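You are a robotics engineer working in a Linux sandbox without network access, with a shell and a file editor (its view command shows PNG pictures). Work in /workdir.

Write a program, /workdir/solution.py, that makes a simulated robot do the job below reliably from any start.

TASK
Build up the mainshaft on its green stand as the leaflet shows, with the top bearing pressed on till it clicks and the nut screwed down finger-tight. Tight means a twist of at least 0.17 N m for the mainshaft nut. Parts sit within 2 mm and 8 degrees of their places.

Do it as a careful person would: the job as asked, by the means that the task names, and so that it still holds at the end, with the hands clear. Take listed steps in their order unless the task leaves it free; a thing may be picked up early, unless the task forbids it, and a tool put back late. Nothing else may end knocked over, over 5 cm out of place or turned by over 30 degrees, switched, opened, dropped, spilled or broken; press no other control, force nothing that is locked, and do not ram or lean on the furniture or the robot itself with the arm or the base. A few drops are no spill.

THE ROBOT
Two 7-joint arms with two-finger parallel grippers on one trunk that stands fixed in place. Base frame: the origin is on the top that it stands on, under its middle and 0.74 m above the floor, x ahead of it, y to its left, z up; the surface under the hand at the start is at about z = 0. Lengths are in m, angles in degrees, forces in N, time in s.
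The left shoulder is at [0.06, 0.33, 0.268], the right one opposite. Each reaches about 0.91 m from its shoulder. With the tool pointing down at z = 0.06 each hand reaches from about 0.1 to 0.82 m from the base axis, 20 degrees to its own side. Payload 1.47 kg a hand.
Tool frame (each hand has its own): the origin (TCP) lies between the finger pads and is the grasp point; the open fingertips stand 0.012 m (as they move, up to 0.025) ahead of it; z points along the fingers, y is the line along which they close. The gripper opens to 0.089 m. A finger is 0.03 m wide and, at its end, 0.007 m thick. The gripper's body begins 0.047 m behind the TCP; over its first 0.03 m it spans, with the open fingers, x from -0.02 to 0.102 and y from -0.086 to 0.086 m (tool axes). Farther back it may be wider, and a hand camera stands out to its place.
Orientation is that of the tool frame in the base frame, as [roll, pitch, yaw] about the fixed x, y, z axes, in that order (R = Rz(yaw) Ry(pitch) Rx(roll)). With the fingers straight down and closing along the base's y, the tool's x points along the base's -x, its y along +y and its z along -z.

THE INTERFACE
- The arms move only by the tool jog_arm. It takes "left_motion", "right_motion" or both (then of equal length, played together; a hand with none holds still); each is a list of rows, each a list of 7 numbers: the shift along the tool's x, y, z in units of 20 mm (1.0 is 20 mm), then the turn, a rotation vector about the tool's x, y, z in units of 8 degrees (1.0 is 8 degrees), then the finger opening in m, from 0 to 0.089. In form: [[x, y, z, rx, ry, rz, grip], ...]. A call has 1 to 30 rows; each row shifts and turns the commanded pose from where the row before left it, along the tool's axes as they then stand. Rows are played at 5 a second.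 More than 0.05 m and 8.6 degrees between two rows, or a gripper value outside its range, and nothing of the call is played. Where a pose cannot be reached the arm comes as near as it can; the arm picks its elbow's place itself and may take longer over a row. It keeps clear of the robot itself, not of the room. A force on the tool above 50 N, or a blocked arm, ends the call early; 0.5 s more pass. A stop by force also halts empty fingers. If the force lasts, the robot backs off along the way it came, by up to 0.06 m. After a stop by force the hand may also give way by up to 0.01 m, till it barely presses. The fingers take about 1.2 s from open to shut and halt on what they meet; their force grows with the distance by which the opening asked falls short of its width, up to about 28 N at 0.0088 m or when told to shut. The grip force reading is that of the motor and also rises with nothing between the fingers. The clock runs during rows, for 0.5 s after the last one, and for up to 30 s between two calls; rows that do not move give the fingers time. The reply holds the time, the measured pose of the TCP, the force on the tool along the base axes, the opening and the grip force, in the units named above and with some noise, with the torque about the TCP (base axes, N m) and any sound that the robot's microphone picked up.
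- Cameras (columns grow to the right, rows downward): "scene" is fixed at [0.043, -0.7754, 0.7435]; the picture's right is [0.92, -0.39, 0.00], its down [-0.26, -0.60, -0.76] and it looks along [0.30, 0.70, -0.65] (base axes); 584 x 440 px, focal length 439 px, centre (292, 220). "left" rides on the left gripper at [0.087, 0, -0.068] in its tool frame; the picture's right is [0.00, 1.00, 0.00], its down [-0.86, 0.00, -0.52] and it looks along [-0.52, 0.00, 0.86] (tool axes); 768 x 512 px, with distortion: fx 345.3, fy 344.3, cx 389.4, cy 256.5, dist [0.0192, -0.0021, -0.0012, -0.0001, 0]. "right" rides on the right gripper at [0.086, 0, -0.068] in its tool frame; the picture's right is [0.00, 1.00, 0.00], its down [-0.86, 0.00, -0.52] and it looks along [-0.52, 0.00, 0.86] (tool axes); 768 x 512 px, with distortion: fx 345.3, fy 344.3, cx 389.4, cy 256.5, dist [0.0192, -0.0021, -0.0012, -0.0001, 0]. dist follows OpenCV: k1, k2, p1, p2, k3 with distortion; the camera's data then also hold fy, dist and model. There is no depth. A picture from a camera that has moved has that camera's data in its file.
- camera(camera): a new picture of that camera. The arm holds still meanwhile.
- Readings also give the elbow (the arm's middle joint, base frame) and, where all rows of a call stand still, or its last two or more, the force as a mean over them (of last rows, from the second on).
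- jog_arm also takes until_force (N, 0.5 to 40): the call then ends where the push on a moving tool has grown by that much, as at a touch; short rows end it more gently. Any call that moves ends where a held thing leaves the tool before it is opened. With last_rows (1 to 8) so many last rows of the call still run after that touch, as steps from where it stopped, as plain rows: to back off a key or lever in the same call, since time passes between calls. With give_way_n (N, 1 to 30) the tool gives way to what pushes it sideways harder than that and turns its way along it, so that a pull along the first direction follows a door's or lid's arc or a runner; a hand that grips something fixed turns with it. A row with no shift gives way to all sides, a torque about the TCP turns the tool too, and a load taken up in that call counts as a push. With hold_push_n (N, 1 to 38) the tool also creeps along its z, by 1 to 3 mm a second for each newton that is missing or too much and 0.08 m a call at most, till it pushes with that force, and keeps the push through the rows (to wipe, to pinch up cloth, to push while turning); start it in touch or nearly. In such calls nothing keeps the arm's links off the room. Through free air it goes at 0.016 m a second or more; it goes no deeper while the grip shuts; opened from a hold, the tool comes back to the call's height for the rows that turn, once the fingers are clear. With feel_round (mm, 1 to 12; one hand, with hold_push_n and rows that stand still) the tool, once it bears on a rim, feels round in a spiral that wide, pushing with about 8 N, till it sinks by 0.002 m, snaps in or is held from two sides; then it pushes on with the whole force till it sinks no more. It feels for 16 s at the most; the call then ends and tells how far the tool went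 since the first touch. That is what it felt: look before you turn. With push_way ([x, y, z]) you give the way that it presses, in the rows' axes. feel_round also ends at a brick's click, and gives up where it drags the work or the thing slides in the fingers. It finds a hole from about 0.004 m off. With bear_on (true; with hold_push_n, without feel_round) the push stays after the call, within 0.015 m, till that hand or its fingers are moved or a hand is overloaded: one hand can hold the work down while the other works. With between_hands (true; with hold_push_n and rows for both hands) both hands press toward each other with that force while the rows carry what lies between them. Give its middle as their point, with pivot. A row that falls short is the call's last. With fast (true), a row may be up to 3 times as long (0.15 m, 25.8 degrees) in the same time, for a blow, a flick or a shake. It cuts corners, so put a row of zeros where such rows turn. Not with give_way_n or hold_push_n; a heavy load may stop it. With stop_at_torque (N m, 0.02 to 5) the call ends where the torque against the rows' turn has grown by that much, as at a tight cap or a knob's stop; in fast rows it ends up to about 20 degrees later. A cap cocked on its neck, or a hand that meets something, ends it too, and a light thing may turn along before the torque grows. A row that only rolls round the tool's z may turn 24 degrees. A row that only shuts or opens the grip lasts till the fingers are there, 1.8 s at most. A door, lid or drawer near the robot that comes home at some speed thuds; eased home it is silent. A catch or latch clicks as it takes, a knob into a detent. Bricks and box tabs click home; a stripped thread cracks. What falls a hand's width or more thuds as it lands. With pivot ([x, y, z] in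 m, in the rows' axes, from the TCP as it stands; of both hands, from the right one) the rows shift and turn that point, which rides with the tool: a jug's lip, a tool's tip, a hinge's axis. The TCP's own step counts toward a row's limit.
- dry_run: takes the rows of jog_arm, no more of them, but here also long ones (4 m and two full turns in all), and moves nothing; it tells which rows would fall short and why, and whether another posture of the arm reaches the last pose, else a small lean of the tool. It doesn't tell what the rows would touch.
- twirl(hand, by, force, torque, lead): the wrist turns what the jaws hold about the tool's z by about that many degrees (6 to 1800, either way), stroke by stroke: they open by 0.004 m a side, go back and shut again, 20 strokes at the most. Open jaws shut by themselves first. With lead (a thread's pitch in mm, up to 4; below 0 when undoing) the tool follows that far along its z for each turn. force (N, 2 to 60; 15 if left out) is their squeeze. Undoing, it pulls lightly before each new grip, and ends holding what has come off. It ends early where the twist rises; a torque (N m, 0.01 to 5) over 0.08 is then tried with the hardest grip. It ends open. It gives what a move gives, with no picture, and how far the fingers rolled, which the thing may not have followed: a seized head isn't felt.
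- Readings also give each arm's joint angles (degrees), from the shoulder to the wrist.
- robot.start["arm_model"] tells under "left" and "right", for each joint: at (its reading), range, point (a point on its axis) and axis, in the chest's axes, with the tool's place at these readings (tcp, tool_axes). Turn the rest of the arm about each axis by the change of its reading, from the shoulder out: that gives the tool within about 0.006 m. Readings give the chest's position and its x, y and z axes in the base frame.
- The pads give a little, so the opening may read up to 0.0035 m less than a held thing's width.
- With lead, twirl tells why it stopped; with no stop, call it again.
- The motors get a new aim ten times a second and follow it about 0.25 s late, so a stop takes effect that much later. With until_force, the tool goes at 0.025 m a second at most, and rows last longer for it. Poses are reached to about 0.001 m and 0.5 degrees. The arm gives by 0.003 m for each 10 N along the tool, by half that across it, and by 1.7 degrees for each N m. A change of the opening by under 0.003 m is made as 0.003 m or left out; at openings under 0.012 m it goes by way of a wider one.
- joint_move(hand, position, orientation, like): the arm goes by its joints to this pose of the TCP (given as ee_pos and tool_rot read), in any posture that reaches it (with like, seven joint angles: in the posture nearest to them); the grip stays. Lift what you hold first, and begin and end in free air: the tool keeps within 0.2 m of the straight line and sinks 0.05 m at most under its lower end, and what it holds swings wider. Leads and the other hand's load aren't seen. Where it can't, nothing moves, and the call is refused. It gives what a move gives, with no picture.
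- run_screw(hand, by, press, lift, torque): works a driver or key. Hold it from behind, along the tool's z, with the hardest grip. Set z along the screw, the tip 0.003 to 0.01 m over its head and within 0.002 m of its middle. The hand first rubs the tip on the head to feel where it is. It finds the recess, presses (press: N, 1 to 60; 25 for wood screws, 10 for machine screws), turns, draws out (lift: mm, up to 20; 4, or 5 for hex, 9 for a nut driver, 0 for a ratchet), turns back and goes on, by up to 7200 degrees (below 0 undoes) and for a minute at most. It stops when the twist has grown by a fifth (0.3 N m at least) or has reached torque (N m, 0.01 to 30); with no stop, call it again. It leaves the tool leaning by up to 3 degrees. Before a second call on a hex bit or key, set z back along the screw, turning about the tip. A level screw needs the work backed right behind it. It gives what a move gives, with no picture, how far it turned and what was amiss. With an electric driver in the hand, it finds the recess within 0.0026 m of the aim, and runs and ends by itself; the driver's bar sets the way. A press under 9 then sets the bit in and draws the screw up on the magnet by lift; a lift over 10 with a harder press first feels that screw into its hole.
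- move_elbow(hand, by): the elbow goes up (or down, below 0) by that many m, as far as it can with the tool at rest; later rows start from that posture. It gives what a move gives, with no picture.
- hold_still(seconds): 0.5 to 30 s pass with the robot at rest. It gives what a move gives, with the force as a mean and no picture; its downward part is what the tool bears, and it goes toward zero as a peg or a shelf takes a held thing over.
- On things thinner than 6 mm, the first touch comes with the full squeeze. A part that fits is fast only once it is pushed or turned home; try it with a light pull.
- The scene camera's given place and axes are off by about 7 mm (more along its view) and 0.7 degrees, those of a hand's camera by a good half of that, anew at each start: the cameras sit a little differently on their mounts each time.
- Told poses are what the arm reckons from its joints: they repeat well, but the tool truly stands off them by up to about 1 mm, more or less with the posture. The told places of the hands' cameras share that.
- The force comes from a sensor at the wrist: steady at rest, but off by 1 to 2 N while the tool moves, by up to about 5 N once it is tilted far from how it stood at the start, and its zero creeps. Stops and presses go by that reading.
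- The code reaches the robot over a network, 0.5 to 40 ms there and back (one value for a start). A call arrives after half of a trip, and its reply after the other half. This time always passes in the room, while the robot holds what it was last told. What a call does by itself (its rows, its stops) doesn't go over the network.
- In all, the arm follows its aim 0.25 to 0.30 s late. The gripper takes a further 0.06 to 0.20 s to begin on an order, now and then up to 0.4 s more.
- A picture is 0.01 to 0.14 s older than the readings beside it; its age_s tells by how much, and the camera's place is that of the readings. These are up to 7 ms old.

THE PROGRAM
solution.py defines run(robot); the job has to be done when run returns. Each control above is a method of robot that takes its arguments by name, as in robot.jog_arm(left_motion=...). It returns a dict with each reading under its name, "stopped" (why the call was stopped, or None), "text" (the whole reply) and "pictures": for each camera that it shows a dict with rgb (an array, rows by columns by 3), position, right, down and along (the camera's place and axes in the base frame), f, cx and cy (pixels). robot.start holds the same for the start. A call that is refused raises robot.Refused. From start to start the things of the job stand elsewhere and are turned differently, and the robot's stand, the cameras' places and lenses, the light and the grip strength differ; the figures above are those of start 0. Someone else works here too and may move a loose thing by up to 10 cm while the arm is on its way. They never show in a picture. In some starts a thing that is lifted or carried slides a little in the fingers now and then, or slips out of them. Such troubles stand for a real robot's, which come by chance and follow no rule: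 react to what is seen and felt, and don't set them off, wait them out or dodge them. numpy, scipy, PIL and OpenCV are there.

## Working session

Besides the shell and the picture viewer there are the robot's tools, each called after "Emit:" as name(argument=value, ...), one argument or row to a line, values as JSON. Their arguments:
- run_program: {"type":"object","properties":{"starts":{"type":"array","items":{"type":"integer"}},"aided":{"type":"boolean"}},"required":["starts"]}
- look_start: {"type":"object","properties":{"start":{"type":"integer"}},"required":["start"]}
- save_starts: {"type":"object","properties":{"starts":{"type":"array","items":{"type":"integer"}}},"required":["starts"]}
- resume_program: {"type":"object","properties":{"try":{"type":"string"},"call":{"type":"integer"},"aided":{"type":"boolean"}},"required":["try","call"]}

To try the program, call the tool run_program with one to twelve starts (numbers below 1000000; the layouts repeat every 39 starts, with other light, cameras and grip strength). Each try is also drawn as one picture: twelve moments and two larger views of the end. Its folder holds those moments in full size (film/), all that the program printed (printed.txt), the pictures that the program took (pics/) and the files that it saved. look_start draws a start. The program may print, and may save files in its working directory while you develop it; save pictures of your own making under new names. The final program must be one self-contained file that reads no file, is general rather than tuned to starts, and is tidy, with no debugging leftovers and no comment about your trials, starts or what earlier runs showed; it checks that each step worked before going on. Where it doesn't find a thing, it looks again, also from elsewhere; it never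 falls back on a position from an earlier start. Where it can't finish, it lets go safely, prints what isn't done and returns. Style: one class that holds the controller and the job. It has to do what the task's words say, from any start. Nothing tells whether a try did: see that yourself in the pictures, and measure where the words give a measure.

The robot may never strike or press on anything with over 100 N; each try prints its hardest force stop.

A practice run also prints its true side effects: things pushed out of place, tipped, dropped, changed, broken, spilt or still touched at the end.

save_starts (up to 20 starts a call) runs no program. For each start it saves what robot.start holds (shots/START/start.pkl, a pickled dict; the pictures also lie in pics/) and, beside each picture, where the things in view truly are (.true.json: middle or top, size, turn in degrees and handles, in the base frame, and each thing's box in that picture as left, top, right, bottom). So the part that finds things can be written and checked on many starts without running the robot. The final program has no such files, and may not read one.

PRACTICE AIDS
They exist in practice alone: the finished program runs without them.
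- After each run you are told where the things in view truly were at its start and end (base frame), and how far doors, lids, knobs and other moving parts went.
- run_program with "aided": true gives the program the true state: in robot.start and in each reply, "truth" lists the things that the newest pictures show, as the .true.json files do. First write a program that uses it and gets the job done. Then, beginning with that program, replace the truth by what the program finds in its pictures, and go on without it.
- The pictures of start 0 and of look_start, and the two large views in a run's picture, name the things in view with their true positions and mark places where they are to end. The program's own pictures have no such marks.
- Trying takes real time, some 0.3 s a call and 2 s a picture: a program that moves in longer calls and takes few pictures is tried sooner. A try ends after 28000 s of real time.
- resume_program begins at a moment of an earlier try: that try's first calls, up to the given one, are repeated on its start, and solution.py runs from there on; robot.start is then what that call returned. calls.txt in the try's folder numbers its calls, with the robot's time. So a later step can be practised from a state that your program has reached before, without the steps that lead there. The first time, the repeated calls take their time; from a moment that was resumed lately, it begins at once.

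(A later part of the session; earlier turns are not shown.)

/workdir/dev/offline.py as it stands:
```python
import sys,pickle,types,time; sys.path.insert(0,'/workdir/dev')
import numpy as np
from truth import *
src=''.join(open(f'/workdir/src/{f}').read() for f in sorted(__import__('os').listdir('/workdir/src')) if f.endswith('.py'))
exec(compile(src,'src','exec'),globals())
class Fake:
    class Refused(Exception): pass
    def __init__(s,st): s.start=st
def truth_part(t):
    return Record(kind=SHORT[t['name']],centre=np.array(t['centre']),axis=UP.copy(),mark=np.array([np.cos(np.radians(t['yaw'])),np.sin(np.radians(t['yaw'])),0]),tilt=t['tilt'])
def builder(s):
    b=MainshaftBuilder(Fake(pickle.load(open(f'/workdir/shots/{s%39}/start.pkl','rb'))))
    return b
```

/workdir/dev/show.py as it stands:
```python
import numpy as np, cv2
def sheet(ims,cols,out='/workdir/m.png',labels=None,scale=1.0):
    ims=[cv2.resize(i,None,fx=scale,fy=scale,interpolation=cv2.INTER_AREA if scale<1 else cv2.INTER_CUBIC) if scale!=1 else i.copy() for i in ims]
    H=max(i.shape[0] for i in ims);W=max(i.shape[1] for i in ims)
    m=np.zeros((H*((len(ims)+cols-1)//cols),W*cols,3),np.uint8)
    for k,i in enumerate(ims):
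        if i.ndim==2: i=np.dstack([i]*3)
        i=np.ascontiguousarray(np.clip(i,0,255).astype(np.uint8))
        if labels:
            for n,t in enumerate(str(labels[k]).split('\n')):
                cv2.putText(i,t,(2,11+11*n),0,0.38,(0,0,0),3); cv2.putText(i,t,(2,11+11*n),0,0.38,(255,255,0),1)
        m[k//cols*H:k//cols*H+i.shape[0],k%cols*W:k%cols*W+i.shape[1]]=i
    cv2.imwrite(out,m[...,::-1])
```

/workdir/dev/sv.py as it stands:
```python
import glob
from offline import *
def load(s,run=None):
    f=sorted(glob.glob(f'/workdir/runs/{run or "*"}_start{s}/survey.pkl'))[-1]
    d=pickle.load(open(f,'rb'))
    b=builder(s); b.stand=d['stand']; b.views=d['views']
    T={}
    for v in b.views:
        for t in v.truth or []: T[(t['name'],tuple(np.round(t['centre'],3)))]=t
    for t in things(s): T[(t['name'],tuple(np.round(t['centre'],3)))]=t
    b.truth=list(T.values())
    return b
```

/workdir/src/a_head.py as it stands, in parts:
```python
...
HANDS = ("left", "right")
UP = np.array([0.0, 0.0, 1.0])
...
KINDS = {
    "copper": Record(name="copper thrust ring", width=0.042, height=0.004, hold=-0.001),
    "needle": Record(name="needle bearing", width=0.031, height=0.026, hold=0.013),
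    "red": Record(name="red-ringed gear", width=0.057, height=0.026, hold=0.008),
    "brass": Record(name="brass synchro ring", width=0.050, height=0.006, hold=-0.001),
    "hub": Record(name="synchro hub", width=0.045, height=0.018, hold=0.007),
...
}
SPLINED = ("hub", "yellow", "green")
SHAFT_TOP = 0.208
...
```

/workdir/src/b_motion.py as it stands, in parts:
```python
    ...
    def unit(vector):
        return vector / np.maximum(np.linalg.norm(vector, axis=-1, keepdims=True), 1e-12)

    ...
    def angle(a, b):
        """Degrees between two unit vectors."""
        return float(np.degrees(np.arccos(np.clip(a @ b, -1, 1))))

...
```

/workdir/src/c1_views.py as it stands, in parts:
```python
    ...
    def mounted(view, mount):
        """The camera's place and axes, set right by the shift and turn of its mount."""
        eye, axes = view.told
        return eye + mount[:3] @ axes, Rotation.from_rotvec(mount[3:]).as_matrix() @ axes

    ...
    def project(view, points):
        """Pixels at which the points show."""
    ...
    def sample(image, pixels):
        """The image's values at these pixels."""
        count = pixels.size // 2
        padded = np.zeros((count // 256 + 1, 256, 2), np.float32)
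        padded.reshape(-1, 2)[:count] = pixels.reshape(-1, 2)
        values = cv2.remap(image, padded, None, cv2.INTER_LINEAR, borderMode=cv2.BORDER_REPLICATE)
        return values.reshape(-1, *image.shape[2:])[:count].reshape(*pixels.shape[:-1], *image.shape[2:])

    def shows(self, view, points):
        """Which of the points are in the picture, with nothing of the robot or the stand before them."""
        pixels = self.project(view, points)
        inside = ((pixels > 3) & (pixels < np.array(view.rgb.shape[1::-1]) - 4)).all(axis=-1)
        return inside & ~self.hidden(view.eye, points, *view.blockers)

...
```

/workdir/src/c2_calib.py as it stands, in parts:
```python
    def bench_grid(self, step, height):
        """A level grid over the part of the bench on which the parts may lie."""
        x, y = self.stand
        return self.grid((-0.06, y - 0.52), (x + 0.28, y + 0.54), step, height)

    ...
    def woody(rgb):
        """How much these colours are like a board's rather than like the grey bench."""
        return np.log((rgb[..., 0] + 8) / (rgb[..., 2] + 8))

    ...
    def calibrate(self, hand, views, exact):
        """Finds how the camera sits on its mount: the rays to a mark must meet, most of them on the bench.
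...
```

View /workdir/m.png

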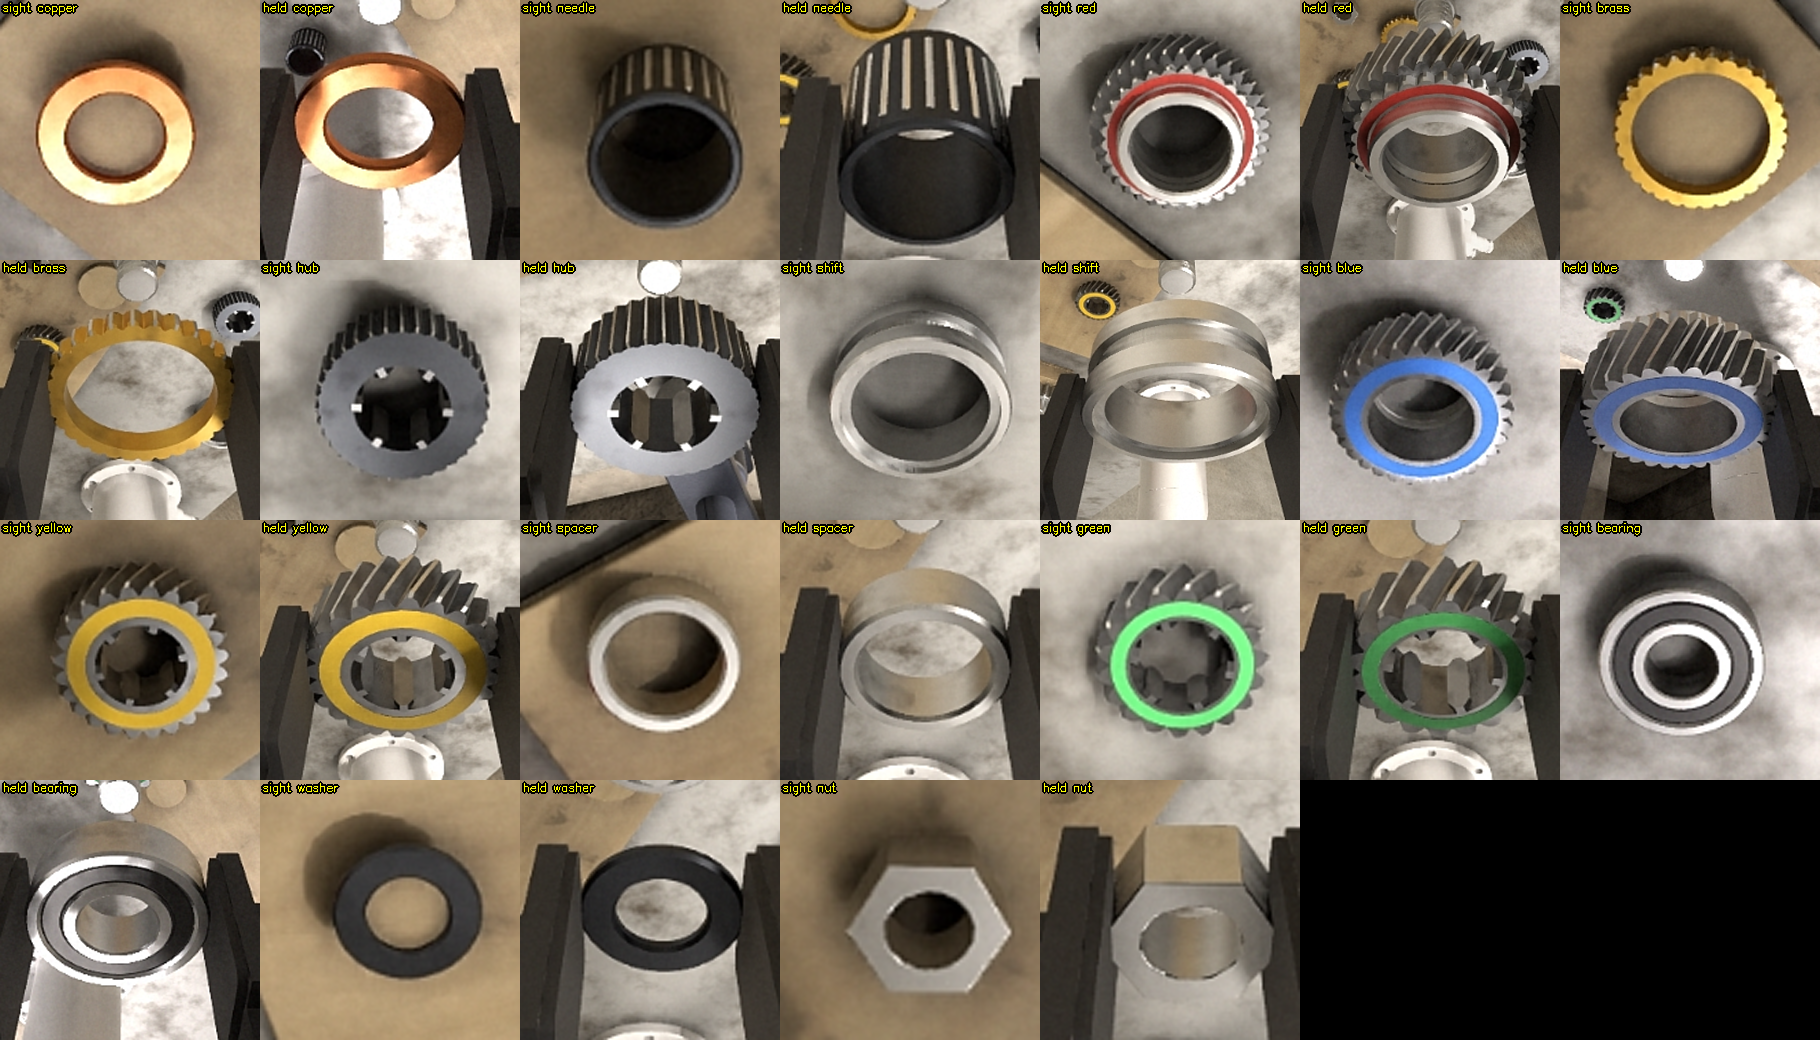

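```bash
cd /workdir; python3 - <<'E'
p='src/a_head.py'; s=open(p).read()
s=s.replace('''SPLINED = (''','''# Each kind's shape in mm: the rings that make it up (bore radius, outer radius, bottom, top), and the
# circles that show as edges (radius, height, weight).
SHAPES = {
    "copper": (((13, 21, 0, 4),), ((21, 4, 1), (13, 4, 1), (21, 0, 0.7), (13, 0, 0.7))),
    "needle": (((13, 15.5, 0, 26),), ((15.5, 26, 1), (13, 26, 0.7), (15.5, 0, 1))),
    "red": (((16, 28, 0, 18), (16, 19.5, 18, 26)), ((16, 26, 1), (19.5, 26, 0.7), (23.5, 20, 1), (28, 0, 0.3))),
    "brass": (((20, 24.5, 0, 6),), ((20, 6, 1), (20, 0, 1), (24.5, 6, 0.6), (24.5, 0, 0.4))),
    "hub": (((13, 22, 0, 18),), ((22, 18, 1), (13, 18, 0.7), (22, 0, 0.6))),
    "shift": (((23, 30, 0, 24),), ((23, 24, 1), (30, 23, 1), (30, 0, 0.6), (23, 0, 0.6))),
    "blue": (((16, 25.5, 6, 25),), ((22.5, 25, 1), (18, 25, 1), (16, 25, 0.7), (25.5, 6, 0.3))),
    "yellow": (((13, 22.5, 0, 17),), ((20, 17, 1), (15, 17, 1), (13, 17, 0.3), (22.5, 0, 0.3))),
    "spacer": (((13, 17, 0, 12),), ((13, 12, 1), (16.5, 12, 1), (17, 0, 0.6), (13, 0, 0.6))),
    "green": (((13, 19, 0, 15),), ((17, 15, 1), (14, 15, 1), (19, 0, 0.3))),
    "bearing": (((10, 23.5, 0, 14),), ((19.5, 14, 1), (13.5, 14, 1), (10, 14, 0.7), (23, 14, 0.7), (23.5, 0, 0.5))),
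    "washer": (((8.5, 15.5, 0, 3),), ((15.5, 3, 1), (8.5, 3, 1), (15.5, 0, 1), (8.5, 0, 1))),
    "nut": (((7.5, 12, 0, 13),), ((7.5, 13, 1), (12, 13, 1.5), (12, 0, 0.6))),
}
SPLINED = (''')
open(p,'w').write(s)
E
cat > src/c3_fit.py <<'E'

    # --------------------------------------------------------- fitting part shapes

    @staticmethod
    def edge_field(rgb, faint):
        """Where an image has edges, and their direction as the cosine and sine of twice the angle."""
        smooth = cv2.GaussianBlur(rgb.astype(np.float32), (0, 0), 0.6)
        dx, dy = (cv2.Scharr(smooth, -1, x, 1 - x, scale=1 / 32) for x in (1, 0))
        xx, yy, xy = ((a * b).mean(axis=2) for a, b in ((dx, dx), (dy, dy), (dx, dy)))
        return np.dstack([xx - yy, 2 * xy]) / (cv2.dilate(xx + yy, np.ones((3, 3))) + faint ** 2)[..., None]

    def patch(self, view, point, radius):
        """The edges of a picture round a point: sharp, a little blurred, and much blurred."""
        scale = view.focal[0] / max((point - view.eye) @ view.axes[2], 0.04)
        middle, size = self.project(view, point), np.array(view.rgb.shape[1::-1])
        low = np.clip(middle - 1.4 * radius * scale, 0, size - 8).astype(int)
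        high = np.clip(middle + 1.4 * radius * scale, low + 8, size).astype(int)
        rgb = view.rgb[low[1]:high[1], low[0]:high[0]]
        sharp = self.edge_field(rgb, 1.5 + 0.02 * rgb.mean())
        return Record(view=view, corner=low, fields=[cv2.GaussianBlur(sharp, (0, 0), blur) * (1 + blur)
                                                     for blur in (0.5, 0.6 + 0.0005 * scale, 0.0018 * scale)])

    @staticmethod
    def outline(kind, eye):
        """Points, directions and weights of the edges that show from the eye, from the part's middle."""
        rings, circles = (np.array(table, float) for table in SHAPES[kind])
        eye = eye * 1000 + (0, 0, rings[:, 3].max() / 2)
        around = np.tile(np.radians(np.arange(5, 360, 10)), len(circles))
        radius, height, weight = circles.repeat(36, axis=0).T
        facing = np.where((kind == "nut") & (radius > 10), (around // (np.pi / 3) + 0.5) * np.pi / 3, around)
        radius = radius / np.cos(around - facing)
        points = np.c_[radius * np.cos(around), radius * np.sin(around), height]
        ways = np.c_[-np.sin(facing), np.cos(facing), 0 * facing]
        _, wall, bottom, top = rings[0]
        if kind != "nut" and np.hypot(*eye[:2]) > wall:
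            sides = np.arctan2(eye[1], eye[0]) + np.arccos(wall / np.hypot(*eye[:2])) * np.repeat((-1, 1), 4)
            line = np.c_[wall * np.cos(sides), wall * np.sin(sides), np.tile(np.linspace(bottom, top, 9)[1::2], 2)]
            points, ways = np.vstack([points, line]), np.vstack([ways, np.tile(UP, (8, 1))])
            weight = np.r_[weight, np.full(8, (top - bottom) / 12 * np.hypot(*eye[:2]) / np.linalg.norm(eye))]
        rays = (eye - points) / np.linalg.norm(eye - points, axis=1, keepdims=True)
        ahead = points[:, None] + rays[:, None] * np.array([1, 2, 3, 5, 7, 10, 13, 17, 21, 25, 30])[:, None]
        out, up = np.hypot(ahead[..., :1], ahead[..., 1:2]), ahead[..., 2:]
        free = ~((out > rings[:, 0] + 0.1) & (out < rings[:, 1] - 0.1) & (up > rings[:, 2]) & (up < rings[:, 3])).any(axis=(1, 2))
        return (points[free] - (0, 0, rings[:, 3].max() / 2)) / 1000, ways[free], weight[free]

    def agreement(self, part, patches, steps, level):
        """How well the pictures' edges follow the part's, for each small shift and turn of the part."""
        axes = np.c_[part.mark, np.cross(part.axis, part.mark), part.axis]
        total, weights = np.zeros(len(steps)), 0.0
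        for patch in patches:
            view = patch.view
            points, ways, weight = self.outline(part.kind, (view.eye - part.centre) @ axes)
            arms, ways = points @ axes.T, ways @ axes.T
            shown = self.shows(view, part.centre + arms)
            arms, ways, weight = arms[shown], ways[shown], weight[shown]
            pixels = self.project(view, part.centre + arms + 1e-4 * np.eye(4, 3, -1)[:, None])
            slope = (pixels[1:] - pixels[0]).transpose(1, 2, 0) / 1e-4
            x, y = self.unit(np.einsum("nij,nj->ni", slope, ways)).T
            slope = np.concatenate([slope, np.cross(arms[:, None], slope)], axis=2).reshape(-1, 6)
            moved = (steps @ slope.T).reshape(len(steps), -1, 2) + (pixels[0] - patch.corner)
            wanted = weight[:, None] * np.c_[y * y - x * x, -2 * x * y]
            total += self.sample(patch.fields[level], moved).reshape(len(steps), -1) @ wanted.ravel()
            weights += weight.sum()
        return total / max(weights, 25)

    def fit(self, part, patches, spread, frame=np.eye(3), levels=(2, 2, 2, 1, 1, 1, 0, 0, 0, 0), tries=200):
        """The part, shifted and turned till its edges lie on those of the pictures, with their agreement.

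        The spread tells how far off it may be along the frame's axes (m) and about them (radians).
        """
        part = Record(**vars(part))
        basis = np.kron(np.eye(2), frame.T) * np.array(spread)[:, None]
        gone, scatter = np.zeros(6), np.eye(6)
        for level in levels:
            steps = self.random.standard_normal((tries, 6)) @ scatter.T
            merit = self.agreement(part, patches, steps @ basis, level) - 0.004 * ((gone + steps) ** 2).sum(axis=1)
            best = steps[np.argsort(-merit)[:tries // 10]]
            step = np.average(best, axis=0, weights=np.linspace(1, 0.1, len(best)) ** 2)
            scatter = np.linalg.cholesky(np.cov(best.T) + 0.3 * np.outer(step, step) + 0.1 * scatter @ scatter.T)
            gone, turn = gone + step, Rotation.from_rotvec((step @ basis)[3:]).as_matrix()
            part.centre, part.axis, part.mark = part.centre + (step @ basis)[:3], turn @ part.axis, turn @ part.mark
        part.score = self.agreement(part, patches, np.zeros((1, 6)), levels[-1])[0]
        return part

    def best_patches(self, views, point, radius, most):
        """Patches of the pictures that show the place round a point best."""
        ring = point + radius * 0.6 * np.array([(0, 0, 0), (1, 0, 0), (0, 1, 0), (-1, 0, 0), (0, -1, 0)])
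        worth = np.array([self.shows(view, ring).mean() ** 3 * self.unit(view.eye - point)[2] ** 2
                          / np.linalg.norm(view.eye - point) for view in views])
        return [self.patch(views[i], point, radius) for i in np.argsort(-worth)[:most] if worth[i] > 0.3 * worth.max()]
E
cat >> dev/sv.py <<'E'
import os
def calibrated(s,run=None):
    f=sorted(glob.glob(f'/workdir/runs/{run or "*"}_start{s}/survey.pkl'))[-1].replace('survey.pkl','mounts.pkl')
    b=load(s,run)
    if not os.path.exists(f):
        for h in HANDS:
            V=sorted([v for v in b.views if v.hand==h],key=lambda v:v.tag!='circle'); n=sum(v.tag=='circle' for v in V)
            if V: b.calibrate(h,V,n if '017_' not in f else 0)
        pickle.dump({h:b.arms[h].mount for h in HANDS},open(f,'wb'))
    for h,m in pickle.load(open(f,'rb')).items(): b.arms[h].mount=m
    for v in b.views: v.eye,v.axes=b.mounted(v,b.arms[v.hand].mount)
    return b
def draw(b,part,patch,size=200,R=None):
    v=patch.view; axes=np.c_[part.mark,np.cross(part.axis,part.mark),part.axis]
    c=b.project(v,part.centre); R=R or 345*0.75*max(KINDS[part.kind].width,0.03)/((part.centre-v.eye)@v.axes[2])+6
    k=size/(2*R); M=np.array([[k,0,size/2-k*c[0]],[0,k,size/2-k*c[1]]])
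    im=cv2.warpAffine(v.rgb,M,(size,size),flags=cv2.INTER_CUBIC)
    P,_,w=b.outline(part.kind,(v.eye-part.centre)@axes)
    for p in b.project(v,part.centre+P@axes.T): cv2.circle(im,tuple(np.round((p-c)*k+size/2).astype(int).tolist()),0,(255,0,255),2)
    return im
E
cat > t.py <<'E'
import sys; sys.path.insert(0,'dev')
from sv import *
from show import sheet
np.set_printoptions(suppress=True,precision=1,linewidth=200)
ims=[];lab=[];R={}
for s in (1,4,9,17,28,29):
    b=calibrated(s)
    for t in b.truth:
        if t['name'] not in SHORT or t['tilt']>60: continue
        p=truth_part(t); p.centre=p.centre+b.random.normal(0,0.002,3)
        if p.kind=='nut': p.mark=b.turn(UP,17)@p.mark
        P=b.best_patches(b.views,p.centre,0.04,5)
        t0=time.time(); f=b.fit(p,P,(.003,.003,.003,.2,.2,.3)); dt=time.time()-t0
        R.setdefault(f.kind,[]).append((s,f,t,len(P)))
        if s in (1,4,28): ims.append(draw(b,f,P[0])); lab.append(f'{s} {f.kind} {f.score:.2f}')
for k,L in R.items():
    print(k)
    for s,f,t,n in L: print('   ',s,n,(f.centre-t['centre'])*1000,'tilt %.0f %.0f'%(b.angle(f.axis,UP),t['tilt']),'score %.2f'%f.score)
print(dt)
sheet(ims,9,labels=lab)
E
python3 t.py
```

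```text
copper
    1 5 [-0.5 -1.  -0.9] tilt 3 0 score 0.71
    4 5 [-0.1 -0.6 -0.4] tilt 5 0 score 0.76
    9 5 [ 0.3 -0.3 -0.2] tilt 3 0 score 0.76
    17 5 [ 0.2 -0.9 -0.9] tilt 3 0 score 0.74
    28 5 [-0.4 -1.2  0.5] tilt 3 0 score 0.75
    29 5 [-0.3 -0.   0.6] tilt 2 0 score 0.82
needle
    1 4 [-2.   0.1 -0.7] tilt 1 0 score 0.63
    1 5 [-1.4  0.1 -1. ] tilt 21 21 score 0.44
    4 4 [ 0.5  0.  -0.8] tilt 1 0 score 0.75
    4 5 [-1.6 -0.7 -1.5] tilt 0 0 score 0.69
    9 5 [ 1.   0.9 -1.2] tilt 1 0 score 0.67
    9 3 [ 0.7 -0.3  0.8] tilt 1 0 score 0.60
    17 5 [-0.2  0.5 -0.9] tilt 1 0 score 0.63
    28 5 [ 0.3  0.7 -2.4] tilt 8 0 score 0.54
    28 3 [-2.  -1.2 -1.5] tilt 1 0 score 0.75
    29 5 [-0.2 -0.1 -0. ] tilt 1 0 score 0.79
    29 5 [ 1.7  0.6 -0.8] tilt 9 0 score 0.59
red
    1 4 [-1.6  0.  -1.4] tilt 1 0 score 0.76
    4 5 [-1.8 -0.9 -1.1] tilt 2 0 score 0.81
    9 5 [-0.5  0.7  1.2] tilt 2 0 score 0.67
    17 5 [-0.3 -1.6 -2. ] tilt 4 0 score 0.67
    28 5 [-1.9  0.7 -1.2] tilt 3 0 score 0.63
    29 5 [-0.3  0.7 -1.3] tilt 2 0 score 0.71
brass
    1 5 [-1.4 -0.1 -0.3] tilt 1 0 score 0.65
    1 5 [-0.7 -1.4 -0.3] tilt 3 0 score 0.66
    4 5 [-0.4 -0.4  0.1] tilt 0 0 score 0.76
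    4 5 [-0.2 -0.1  0.7] tilt 1 0 score 0.78
    9 5 [0.5 0.7 0.8] tilt 1 0 score 0.70
    9 5 [ 0.7 -0.3  1.1] tilt 1 0 score 0.68
    17 5 [-0.4 -0.   0.4] tilt 0 0 score 0.70
    17 5 [ 0.2 -1.  -0.1] tilt 1 0 score 0.70
    28 5 [ 3.7 -3.  -2.8] tilt 9 0 score 0.54
    28 5 [-2.  -1.3  1.5] tilt 0 0 score 0.64
    29 5 [ 0.1 -0.1  1.3] tilt 5 0 score 0.67
    29 5 [ 0.6 -0.1  1.2] tilt 1 0 score 0.76
hub
    1 5 [-1.6 -0.5  1.5] tilt 5 0 score 0.34
    4 4 [ 0.3 -0.4 -0.3] tilt 1 0 score 0.59
    9 2 [-0.3 -1.   1.2] tilt 2 0 score 0.52
    17 5 [ 0.2 -1.   0.1] tilt 2 0 score 0.44
    28 4 [ 5.   5.1 -7.6] tilt 30 0 score 0.40
    29 5 [ 0.1 -0.2  0.4] tilt 1 0 score 0.44
shift
    1 5 [-1.4  0.5 -2.9] tilt 1 0 score 0.58
    4 5 [-0.2 -1.5 -2.6] tilt 4 0 score 0.77
    9 5 [-0.6  1.2 -0.9] tilt 5 0 score 0.54
    17 5 [-0.3 -0.2 -2.5] tilt 2 0 score 0.68
    28 5 [ 0.4 -1.6 -3.9] tilt 5 0 score 0.59
    29 5 [ 0.8  0.3 -2.3] tilt 2 0 score 0.68
blue
    1 5 [-0.6 -1.3  0.2] tilt 16 17 score 0.85
    4 5 [-0.1 -0.7 -0. ] tilt 0 0 score 0.82
    9 5 [ 0.7 -0.3  0.6] tilt 1 0 score 0.88
    17 5 [ 0.4 -1.3  0.1] tilt 0 0 score 0.95
    28 5 [-2.  -1.9  0.3] tilt 14 15 score 0.81
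    29 5 [ 0.6 -0.3 -0.2] tilt 0 0 score 0.94
yellow
    1 5 [-1.9  0.4 -0.9] tilt 2 0 score 0.74
    4 5 [ 0.3 -0.  -0.5] tilt 4 0 score 0.89
    9 5 [ 1.7 -0.2 -0.4] tilt 3 0 score 0.78
    17 5 [-0.5  0.3 -1.4] tilt 4 0 score 0.73
    28 5 [-1.9 -1.  -3.3] tilt 2 0 score 0.63
    29 5 [0.1 0.6 0.3] tilt 3 0 score 0.76
spacer
    1 5 [-0.9 -0.3  1.1] tilt 4 0 score 0.71
    4 5 [-0.5  0.2  0.1] tilt 18 19 score 0.89
    9 5 [-0.5 -0.7 -1. ] tilt 1 0 score 0.69
    17 4 [-0.5 -1.1 -2.1] tilt 4 0 score 0.70
    28 5 [-0.4 -0.4 -2.8] tilt 10 0 score 0.55
    29 3 [ 0.   0.3 -0.3] tilt 30 30 score 0.56
green
    1 4 [-0.6 -0.7 -0.2] tilt 1 0 score 0.69
    4 5 [-0.5  0.1 -0.2] tilt 2 0 score 0.70
    9 5 [ 1.3  0.5 -0.2] tilt 1 0 score 0.69
    17 4 [ 0.5 -1.2 -0.3] tilt 1 0 score 0.74
    28 5 [-2.2 -1.   0.8] tilt 1 0 score 0.61
    29 5 [0.4 0.5 1.2] tilt 1 0 score 0.63
washer
    1 3 [-1.5  0.3 -0.2] tilt 2 0 score 0.88
    4 5 [-0.2  0.1 -1. ] tilt 4 0 score 0.88
    9 5 [0.2 0.6 1.8] tilt 1 0 score 0.76
    17 4 [-0.8 -0.2 -1.7] tilt 2 0 score 0.85
    28 5 [-1.4  0.8 -3.9] tilt 2 0 score 0.68
    29 5 [ 0.   0.4 -1.3] tilt 1 0 score 0.76
bearing
    1 5 [-0.4 -1.3 -0.1] tilt 2 0 score 0.88
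    4 4 [ 0.1 -0.4 -1.1] tilt 22 23 score 0.81
    9 1 [-0.3  0.   4.5] tilt 4 0 score 0.99
    17 5 [ 0.9 -1.4  0. ] tilt 18 19 score 0.96
    28 3 [-1.5 -1.   0.2] tilt 2 0 score 0.83
    29 5 [0.3 0.2 0.5] tilt 3 0 score 0.93
nut
    1 5 [-1.1 -0.7 -1.7] tilt 1 0 score 0.78
    4 5 [-0.5 -0.4 -1.3] tilt 2 0 score 0.73
    9 5 [0.  0.5 1.3] tilt 2 0 score 0.60
    17 5 [ 0.3 -1.1 -1.6] tilt 2 0 score 0.63
    28 5 [-0.4 -1.5 -1.6] tilt 1 0 score 0.74
    29 5 [-0.5  0.2 -0.8] tilt 1 0 score 0.83
0.024952411651611328
```

View /workdir/m.png

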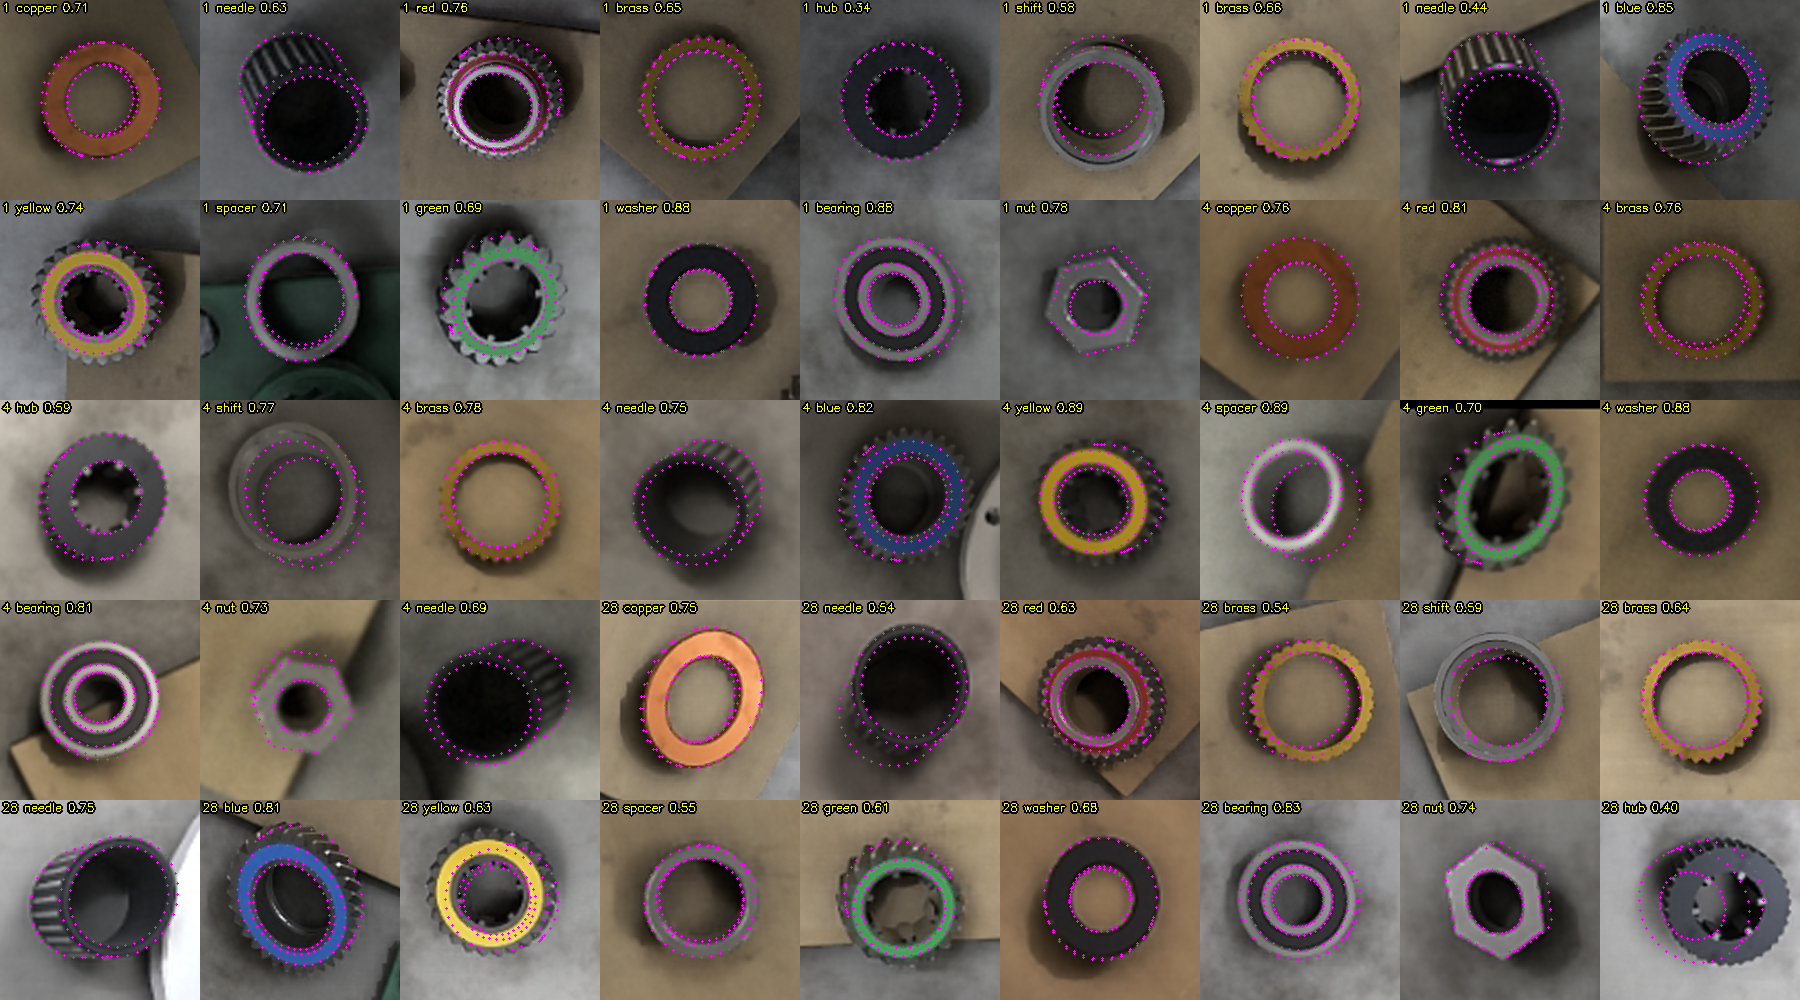

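```bash
cd /workdir; cat > t.py <<'E'
import sys; sys.path.insert(0,'dev')
from sv import *
np.set_printoptions(suppress=True,precision=2,linewidth=220)
FACE=dict(copper=(17,4),needle=(14.2,26),red=(22,20),brass=(22,6),hub=(17.5,18),shift=(25,24),blue=(20.2,25),yellow=(17.5,17),spacer=(14.7,12),green=(15.5,15),bearing=(16.5,14),washer=(12,3),nut=(10,13))
R={}
for s in (1,4,9,17,28,29):
    b=calibrated(s)
    wb={}
    for h in HANDS:
        G=b.bench_grid(0.01,0).reshape(-1,3)
        C=np.vstack([b.sample(v.rgb,b.project(v,G))[b.shows(v,G)] for v in b.views if v.hand==h]).astype(float)
        w=b.woody(C); hist=ndimage.gaussian_filter1d(np.histogram(w,np.arange(-.3,1,.02))[0]*1.,1)
        pk=[round(-.29+.02*i,2) for i in range(1,len(hist)-1) if hist[i]>max(hist[i-1],hist[i+1]) and hist[i]>0.1*hist.max()]
        wb[h]=np.median(C[w<np.percentile(w,45)],axis=0); print(s,h,wb[h],pk,np.percentile(w,[10,25,50,75,85,95]))
    for t in b.truth:
        if t['name'] not in SHORT or t['tilt']>60: continue
        p=truth_part(t); P=b.best_patches(b.views,p.centre,0.04,5)
        f=b.fit(p,P,(.001,.001,.001,.2,.2,.3)); r,z=FACE[f.kind]
        a=np.radians(np.arange(0,360,15))[:,None]
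        ring=f.centre+(z/1000-KINDS[f.kind].height/2)*f.axis+r/1000*(np.cos(a)*f.mark+np.sin(a)*np.cross(f.axis,f.mark))
        L=np.array([np.median(np.log((b.sample(q.view.rgb,b.project(q.view,ring))+8.)/(wb[q.view.hand]+8)),axis=0) for q in P])
        F=np.c_[L[:,0]-L[:,1],L[:,2]-L[:,1],L.mean(1)]
        R.setdefault(f.kind,[]).append((s,F))
for k,L in R.items():
    print(k,' | '.join(str(np.median(F,axis=0)) for s,F in L))
    F=np.vstack([F for s,F in L]); print('      range',F.min(0),F.max(0))
E
python3 t.py
```

```text
1 left [106. 107. 110.] [-0.03, 0.27] [-0.05 -0.04 -0.01  0.25  0.28  0.34]
1 right [117. 119. 119.] [-0.01, 0.31] [-0.02 -0.01  0.01  0.27  0.3   0.34]
4 left [129. 127. 116.] [0.11, 0.41] [0.07 0.09 0.12 0.39 0.42 0.48]
4 right [116. 111. 102.] [0.13, 0.43] [0.11 0.12 0.15 0.4  0.44 0.48]
9 left [118. 110.  98.] [0.17, 0.49] [0.15 0.17 0.2  0.49 0.52 1.16]
9 right [125. 121. 115.] [0.09, 0.39] [0.07 0.09 0.12 0.37 0.41 0.46]
17 left [140. 133. 126.] [0.11, 0.43] [0.09 0.1  0.13 0.4  0.43 0.48]
17 right [124. 125. 124.] [0.01, 0.31] [-0.01  0.    0.02  0.28  0.32  0.36]
28 left [144. 133. 125.] [0.15, 0.49] [0.12 0.14 0.18 0.46 0.5  1.08]
28 right [141. 140. 140.] [0.01, 0.31] [-0.01  0.01  0.04  0.28  0.32  0.36]
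29 left [122. 117. 111.] [0.09, 0.41] [0.06 0.08 0.11 0.35 0.41 0.45]
29 right [136. 135. 132.] [0.03, 0.35] [0.02 0.03 0.05 0.31 0.34 0.38]
copper [ 0.5  -0.49 -0.6 ] | [ 0.5  -0.5  -0.54] | [ 0.46 -0.43 -0.06] | [ 0.49 -0.5  -0.73] | [ 0.45 -0.45 -0.17] | [ 0.46 -0.48 -0.25]
      range [-0.03 -0.57 -1.  ] [ 0.51 -0.02  0.69]
needle [-0.02  0.05 -1.18] | [-0.01  0.05 -1.31] | [-0.02  0.05 -0.84] | [-0.04  0.07 -1.27] | [ 0.03 -0.08 -1.26] | [ 0.01  0.01 -1.12] | [ 0.03 -0.02 -1.22] | [-0.02  0.06 -0.91] | [-0.03  0.08 -0.52] | [-0.04  0.06 -0.32] | [-0.03  0.05 -1.24]
      range [-0.05 -0.09 -1.79] [0.09 0.1  0.21]
red [ 0.76 -0.04 -0.62] | [ 0.75 -0.05 -0.65] | [ 0.75 -0.06 -0.53] | [ 0.66 -0.04 -0.72] | [ 0.72 -0.07 -0.69] | [ 0.71 -0.05 -0.56]
      range [ 0.42 -0.1  -0.84] [ 0.91 -0.   -0.43]
brass [ 0.23 -0.72 -0.32] | [ 0.24 -0.71 -0.62] | [ 0.23 -0.72 -0.43] | [ 0.22 -0.73 -0.29] | [ 0.23 -0.71 -0.24] | [ 0.23 -0.73 -0.43] | [ 0.2  -0.74 -0.12] | [ 0.23 -0.76 -0.52] | [ 0.21 -0.75 -0.33] | [ 0.24 -0.73 -0.46] | [ 0.23 -0.74 -0.49] | [ 0.24 -0.74 -0.45]
      range [ 0.1  -0.81 -0.79] [ 0.26 -0.52  0.51]
hub [-0.05  0.06 -1.29] | [-0.03  0.09 -0.43] | [-0.04  0.08 -0.86] | [-0.04  0.09 -0.76] | [-0.04  0.11 -0.16] | [-0.03  0.09 -1.  ]
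      range [-0.06  0.02 -1.47] [-0.02  0.12  0.26]
shift [ 0.   -0.03 -0.23] | [-0.    0.01 -0.21] | [-0.03  0.04  0.69] | [-0.01  0.01 -0.02] | [ 0.01 -0.03 -0.37] | [ 0.   -0.02 -0.36]
      range [-0.05 -0.07 -0.69] [0.03 0.08 0.79]
blue [-0.41  0.51 -0.44] | [-0.41  0.53 -0.59] | [-0.43  0.55 -0.29] | [-0.47  0.52 -0.29] | [-0.51  0.55 -0.32] | [-0.45  0.51 -0.12]
      range [-0.56  0.41 -0.61] [-0.25  0.58 -0.09]
yellow [ 0.16 -1.   -0.07] | [ 0.16 -1.14  0.02] | [ 0.16 -1.05 -0.1 ] | [ 0.16 -1.09 -0.15] | [ 0.11 -0.64  0.15] | [ 0.18 -1.14 -0.19]
      range [ 0.01 -1.23 -0.79] [ 0.21 -0.23  0.46]
spacer [-0.   -0.03 -0.34] | [-0.01  0.04  0.27] | [ 0.   -0.01 -0.21] | [ 0.01 -0.03 -0.2 ] | [ 0.02 -0.05 -0.23] | [-0.    0.   -0.08]
      range [-0.02 -0.16 -0.5 ] [0.06 0.04 0.44]
green [-0.74 -0.53 -0.25] | [-0.7  -0.51 -0.24] | [-0.67 -0.49 -0.29] | [-0.73 -0.52 -0.17] | [-0.57 -0.42 -0.29] | [-0.68 -0.48 -0.34]
      range [-0.76 -0.54 -0.85] [-0.3  -0.21 -0.13]
washer [-0.03  0.07 -1.09] | [-0.04  0.07 -1.2 ] | [-0.02  0.05 -1.32] | [-0.03  0.07 -1.18] | [-0.02  0.05 -1.22] | [-0.02  0.08 -1.12]
      range [-0.07 -0.03 -1.38] [ 0.01  0.11 -0.  ]
bearing [ 0.01  0.02 -0.73] | [ 0.03  0.   -1.01] | [ 0.    0.03 -0.54] | [-0.    0.02 -0.98] | [ 0.    0.04 -0.84] | [-0.    0.03 -0.47]
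      range [-0.01 -0.01 -1.17] [0.04 0.05 0.14]
nut [0.01 0.   0.47] | [ 0.01 -0.01 -0.17] | [ 0.01 -0.03 -0.2 ] | [ 0.   -0.03 -0.07] | [ 0.01 -0.   -0.04] | [-0.01  0.02  0.06]
      range [-0.01 -0.06 -0.5 ] [0.03 0.04 0.76]
```

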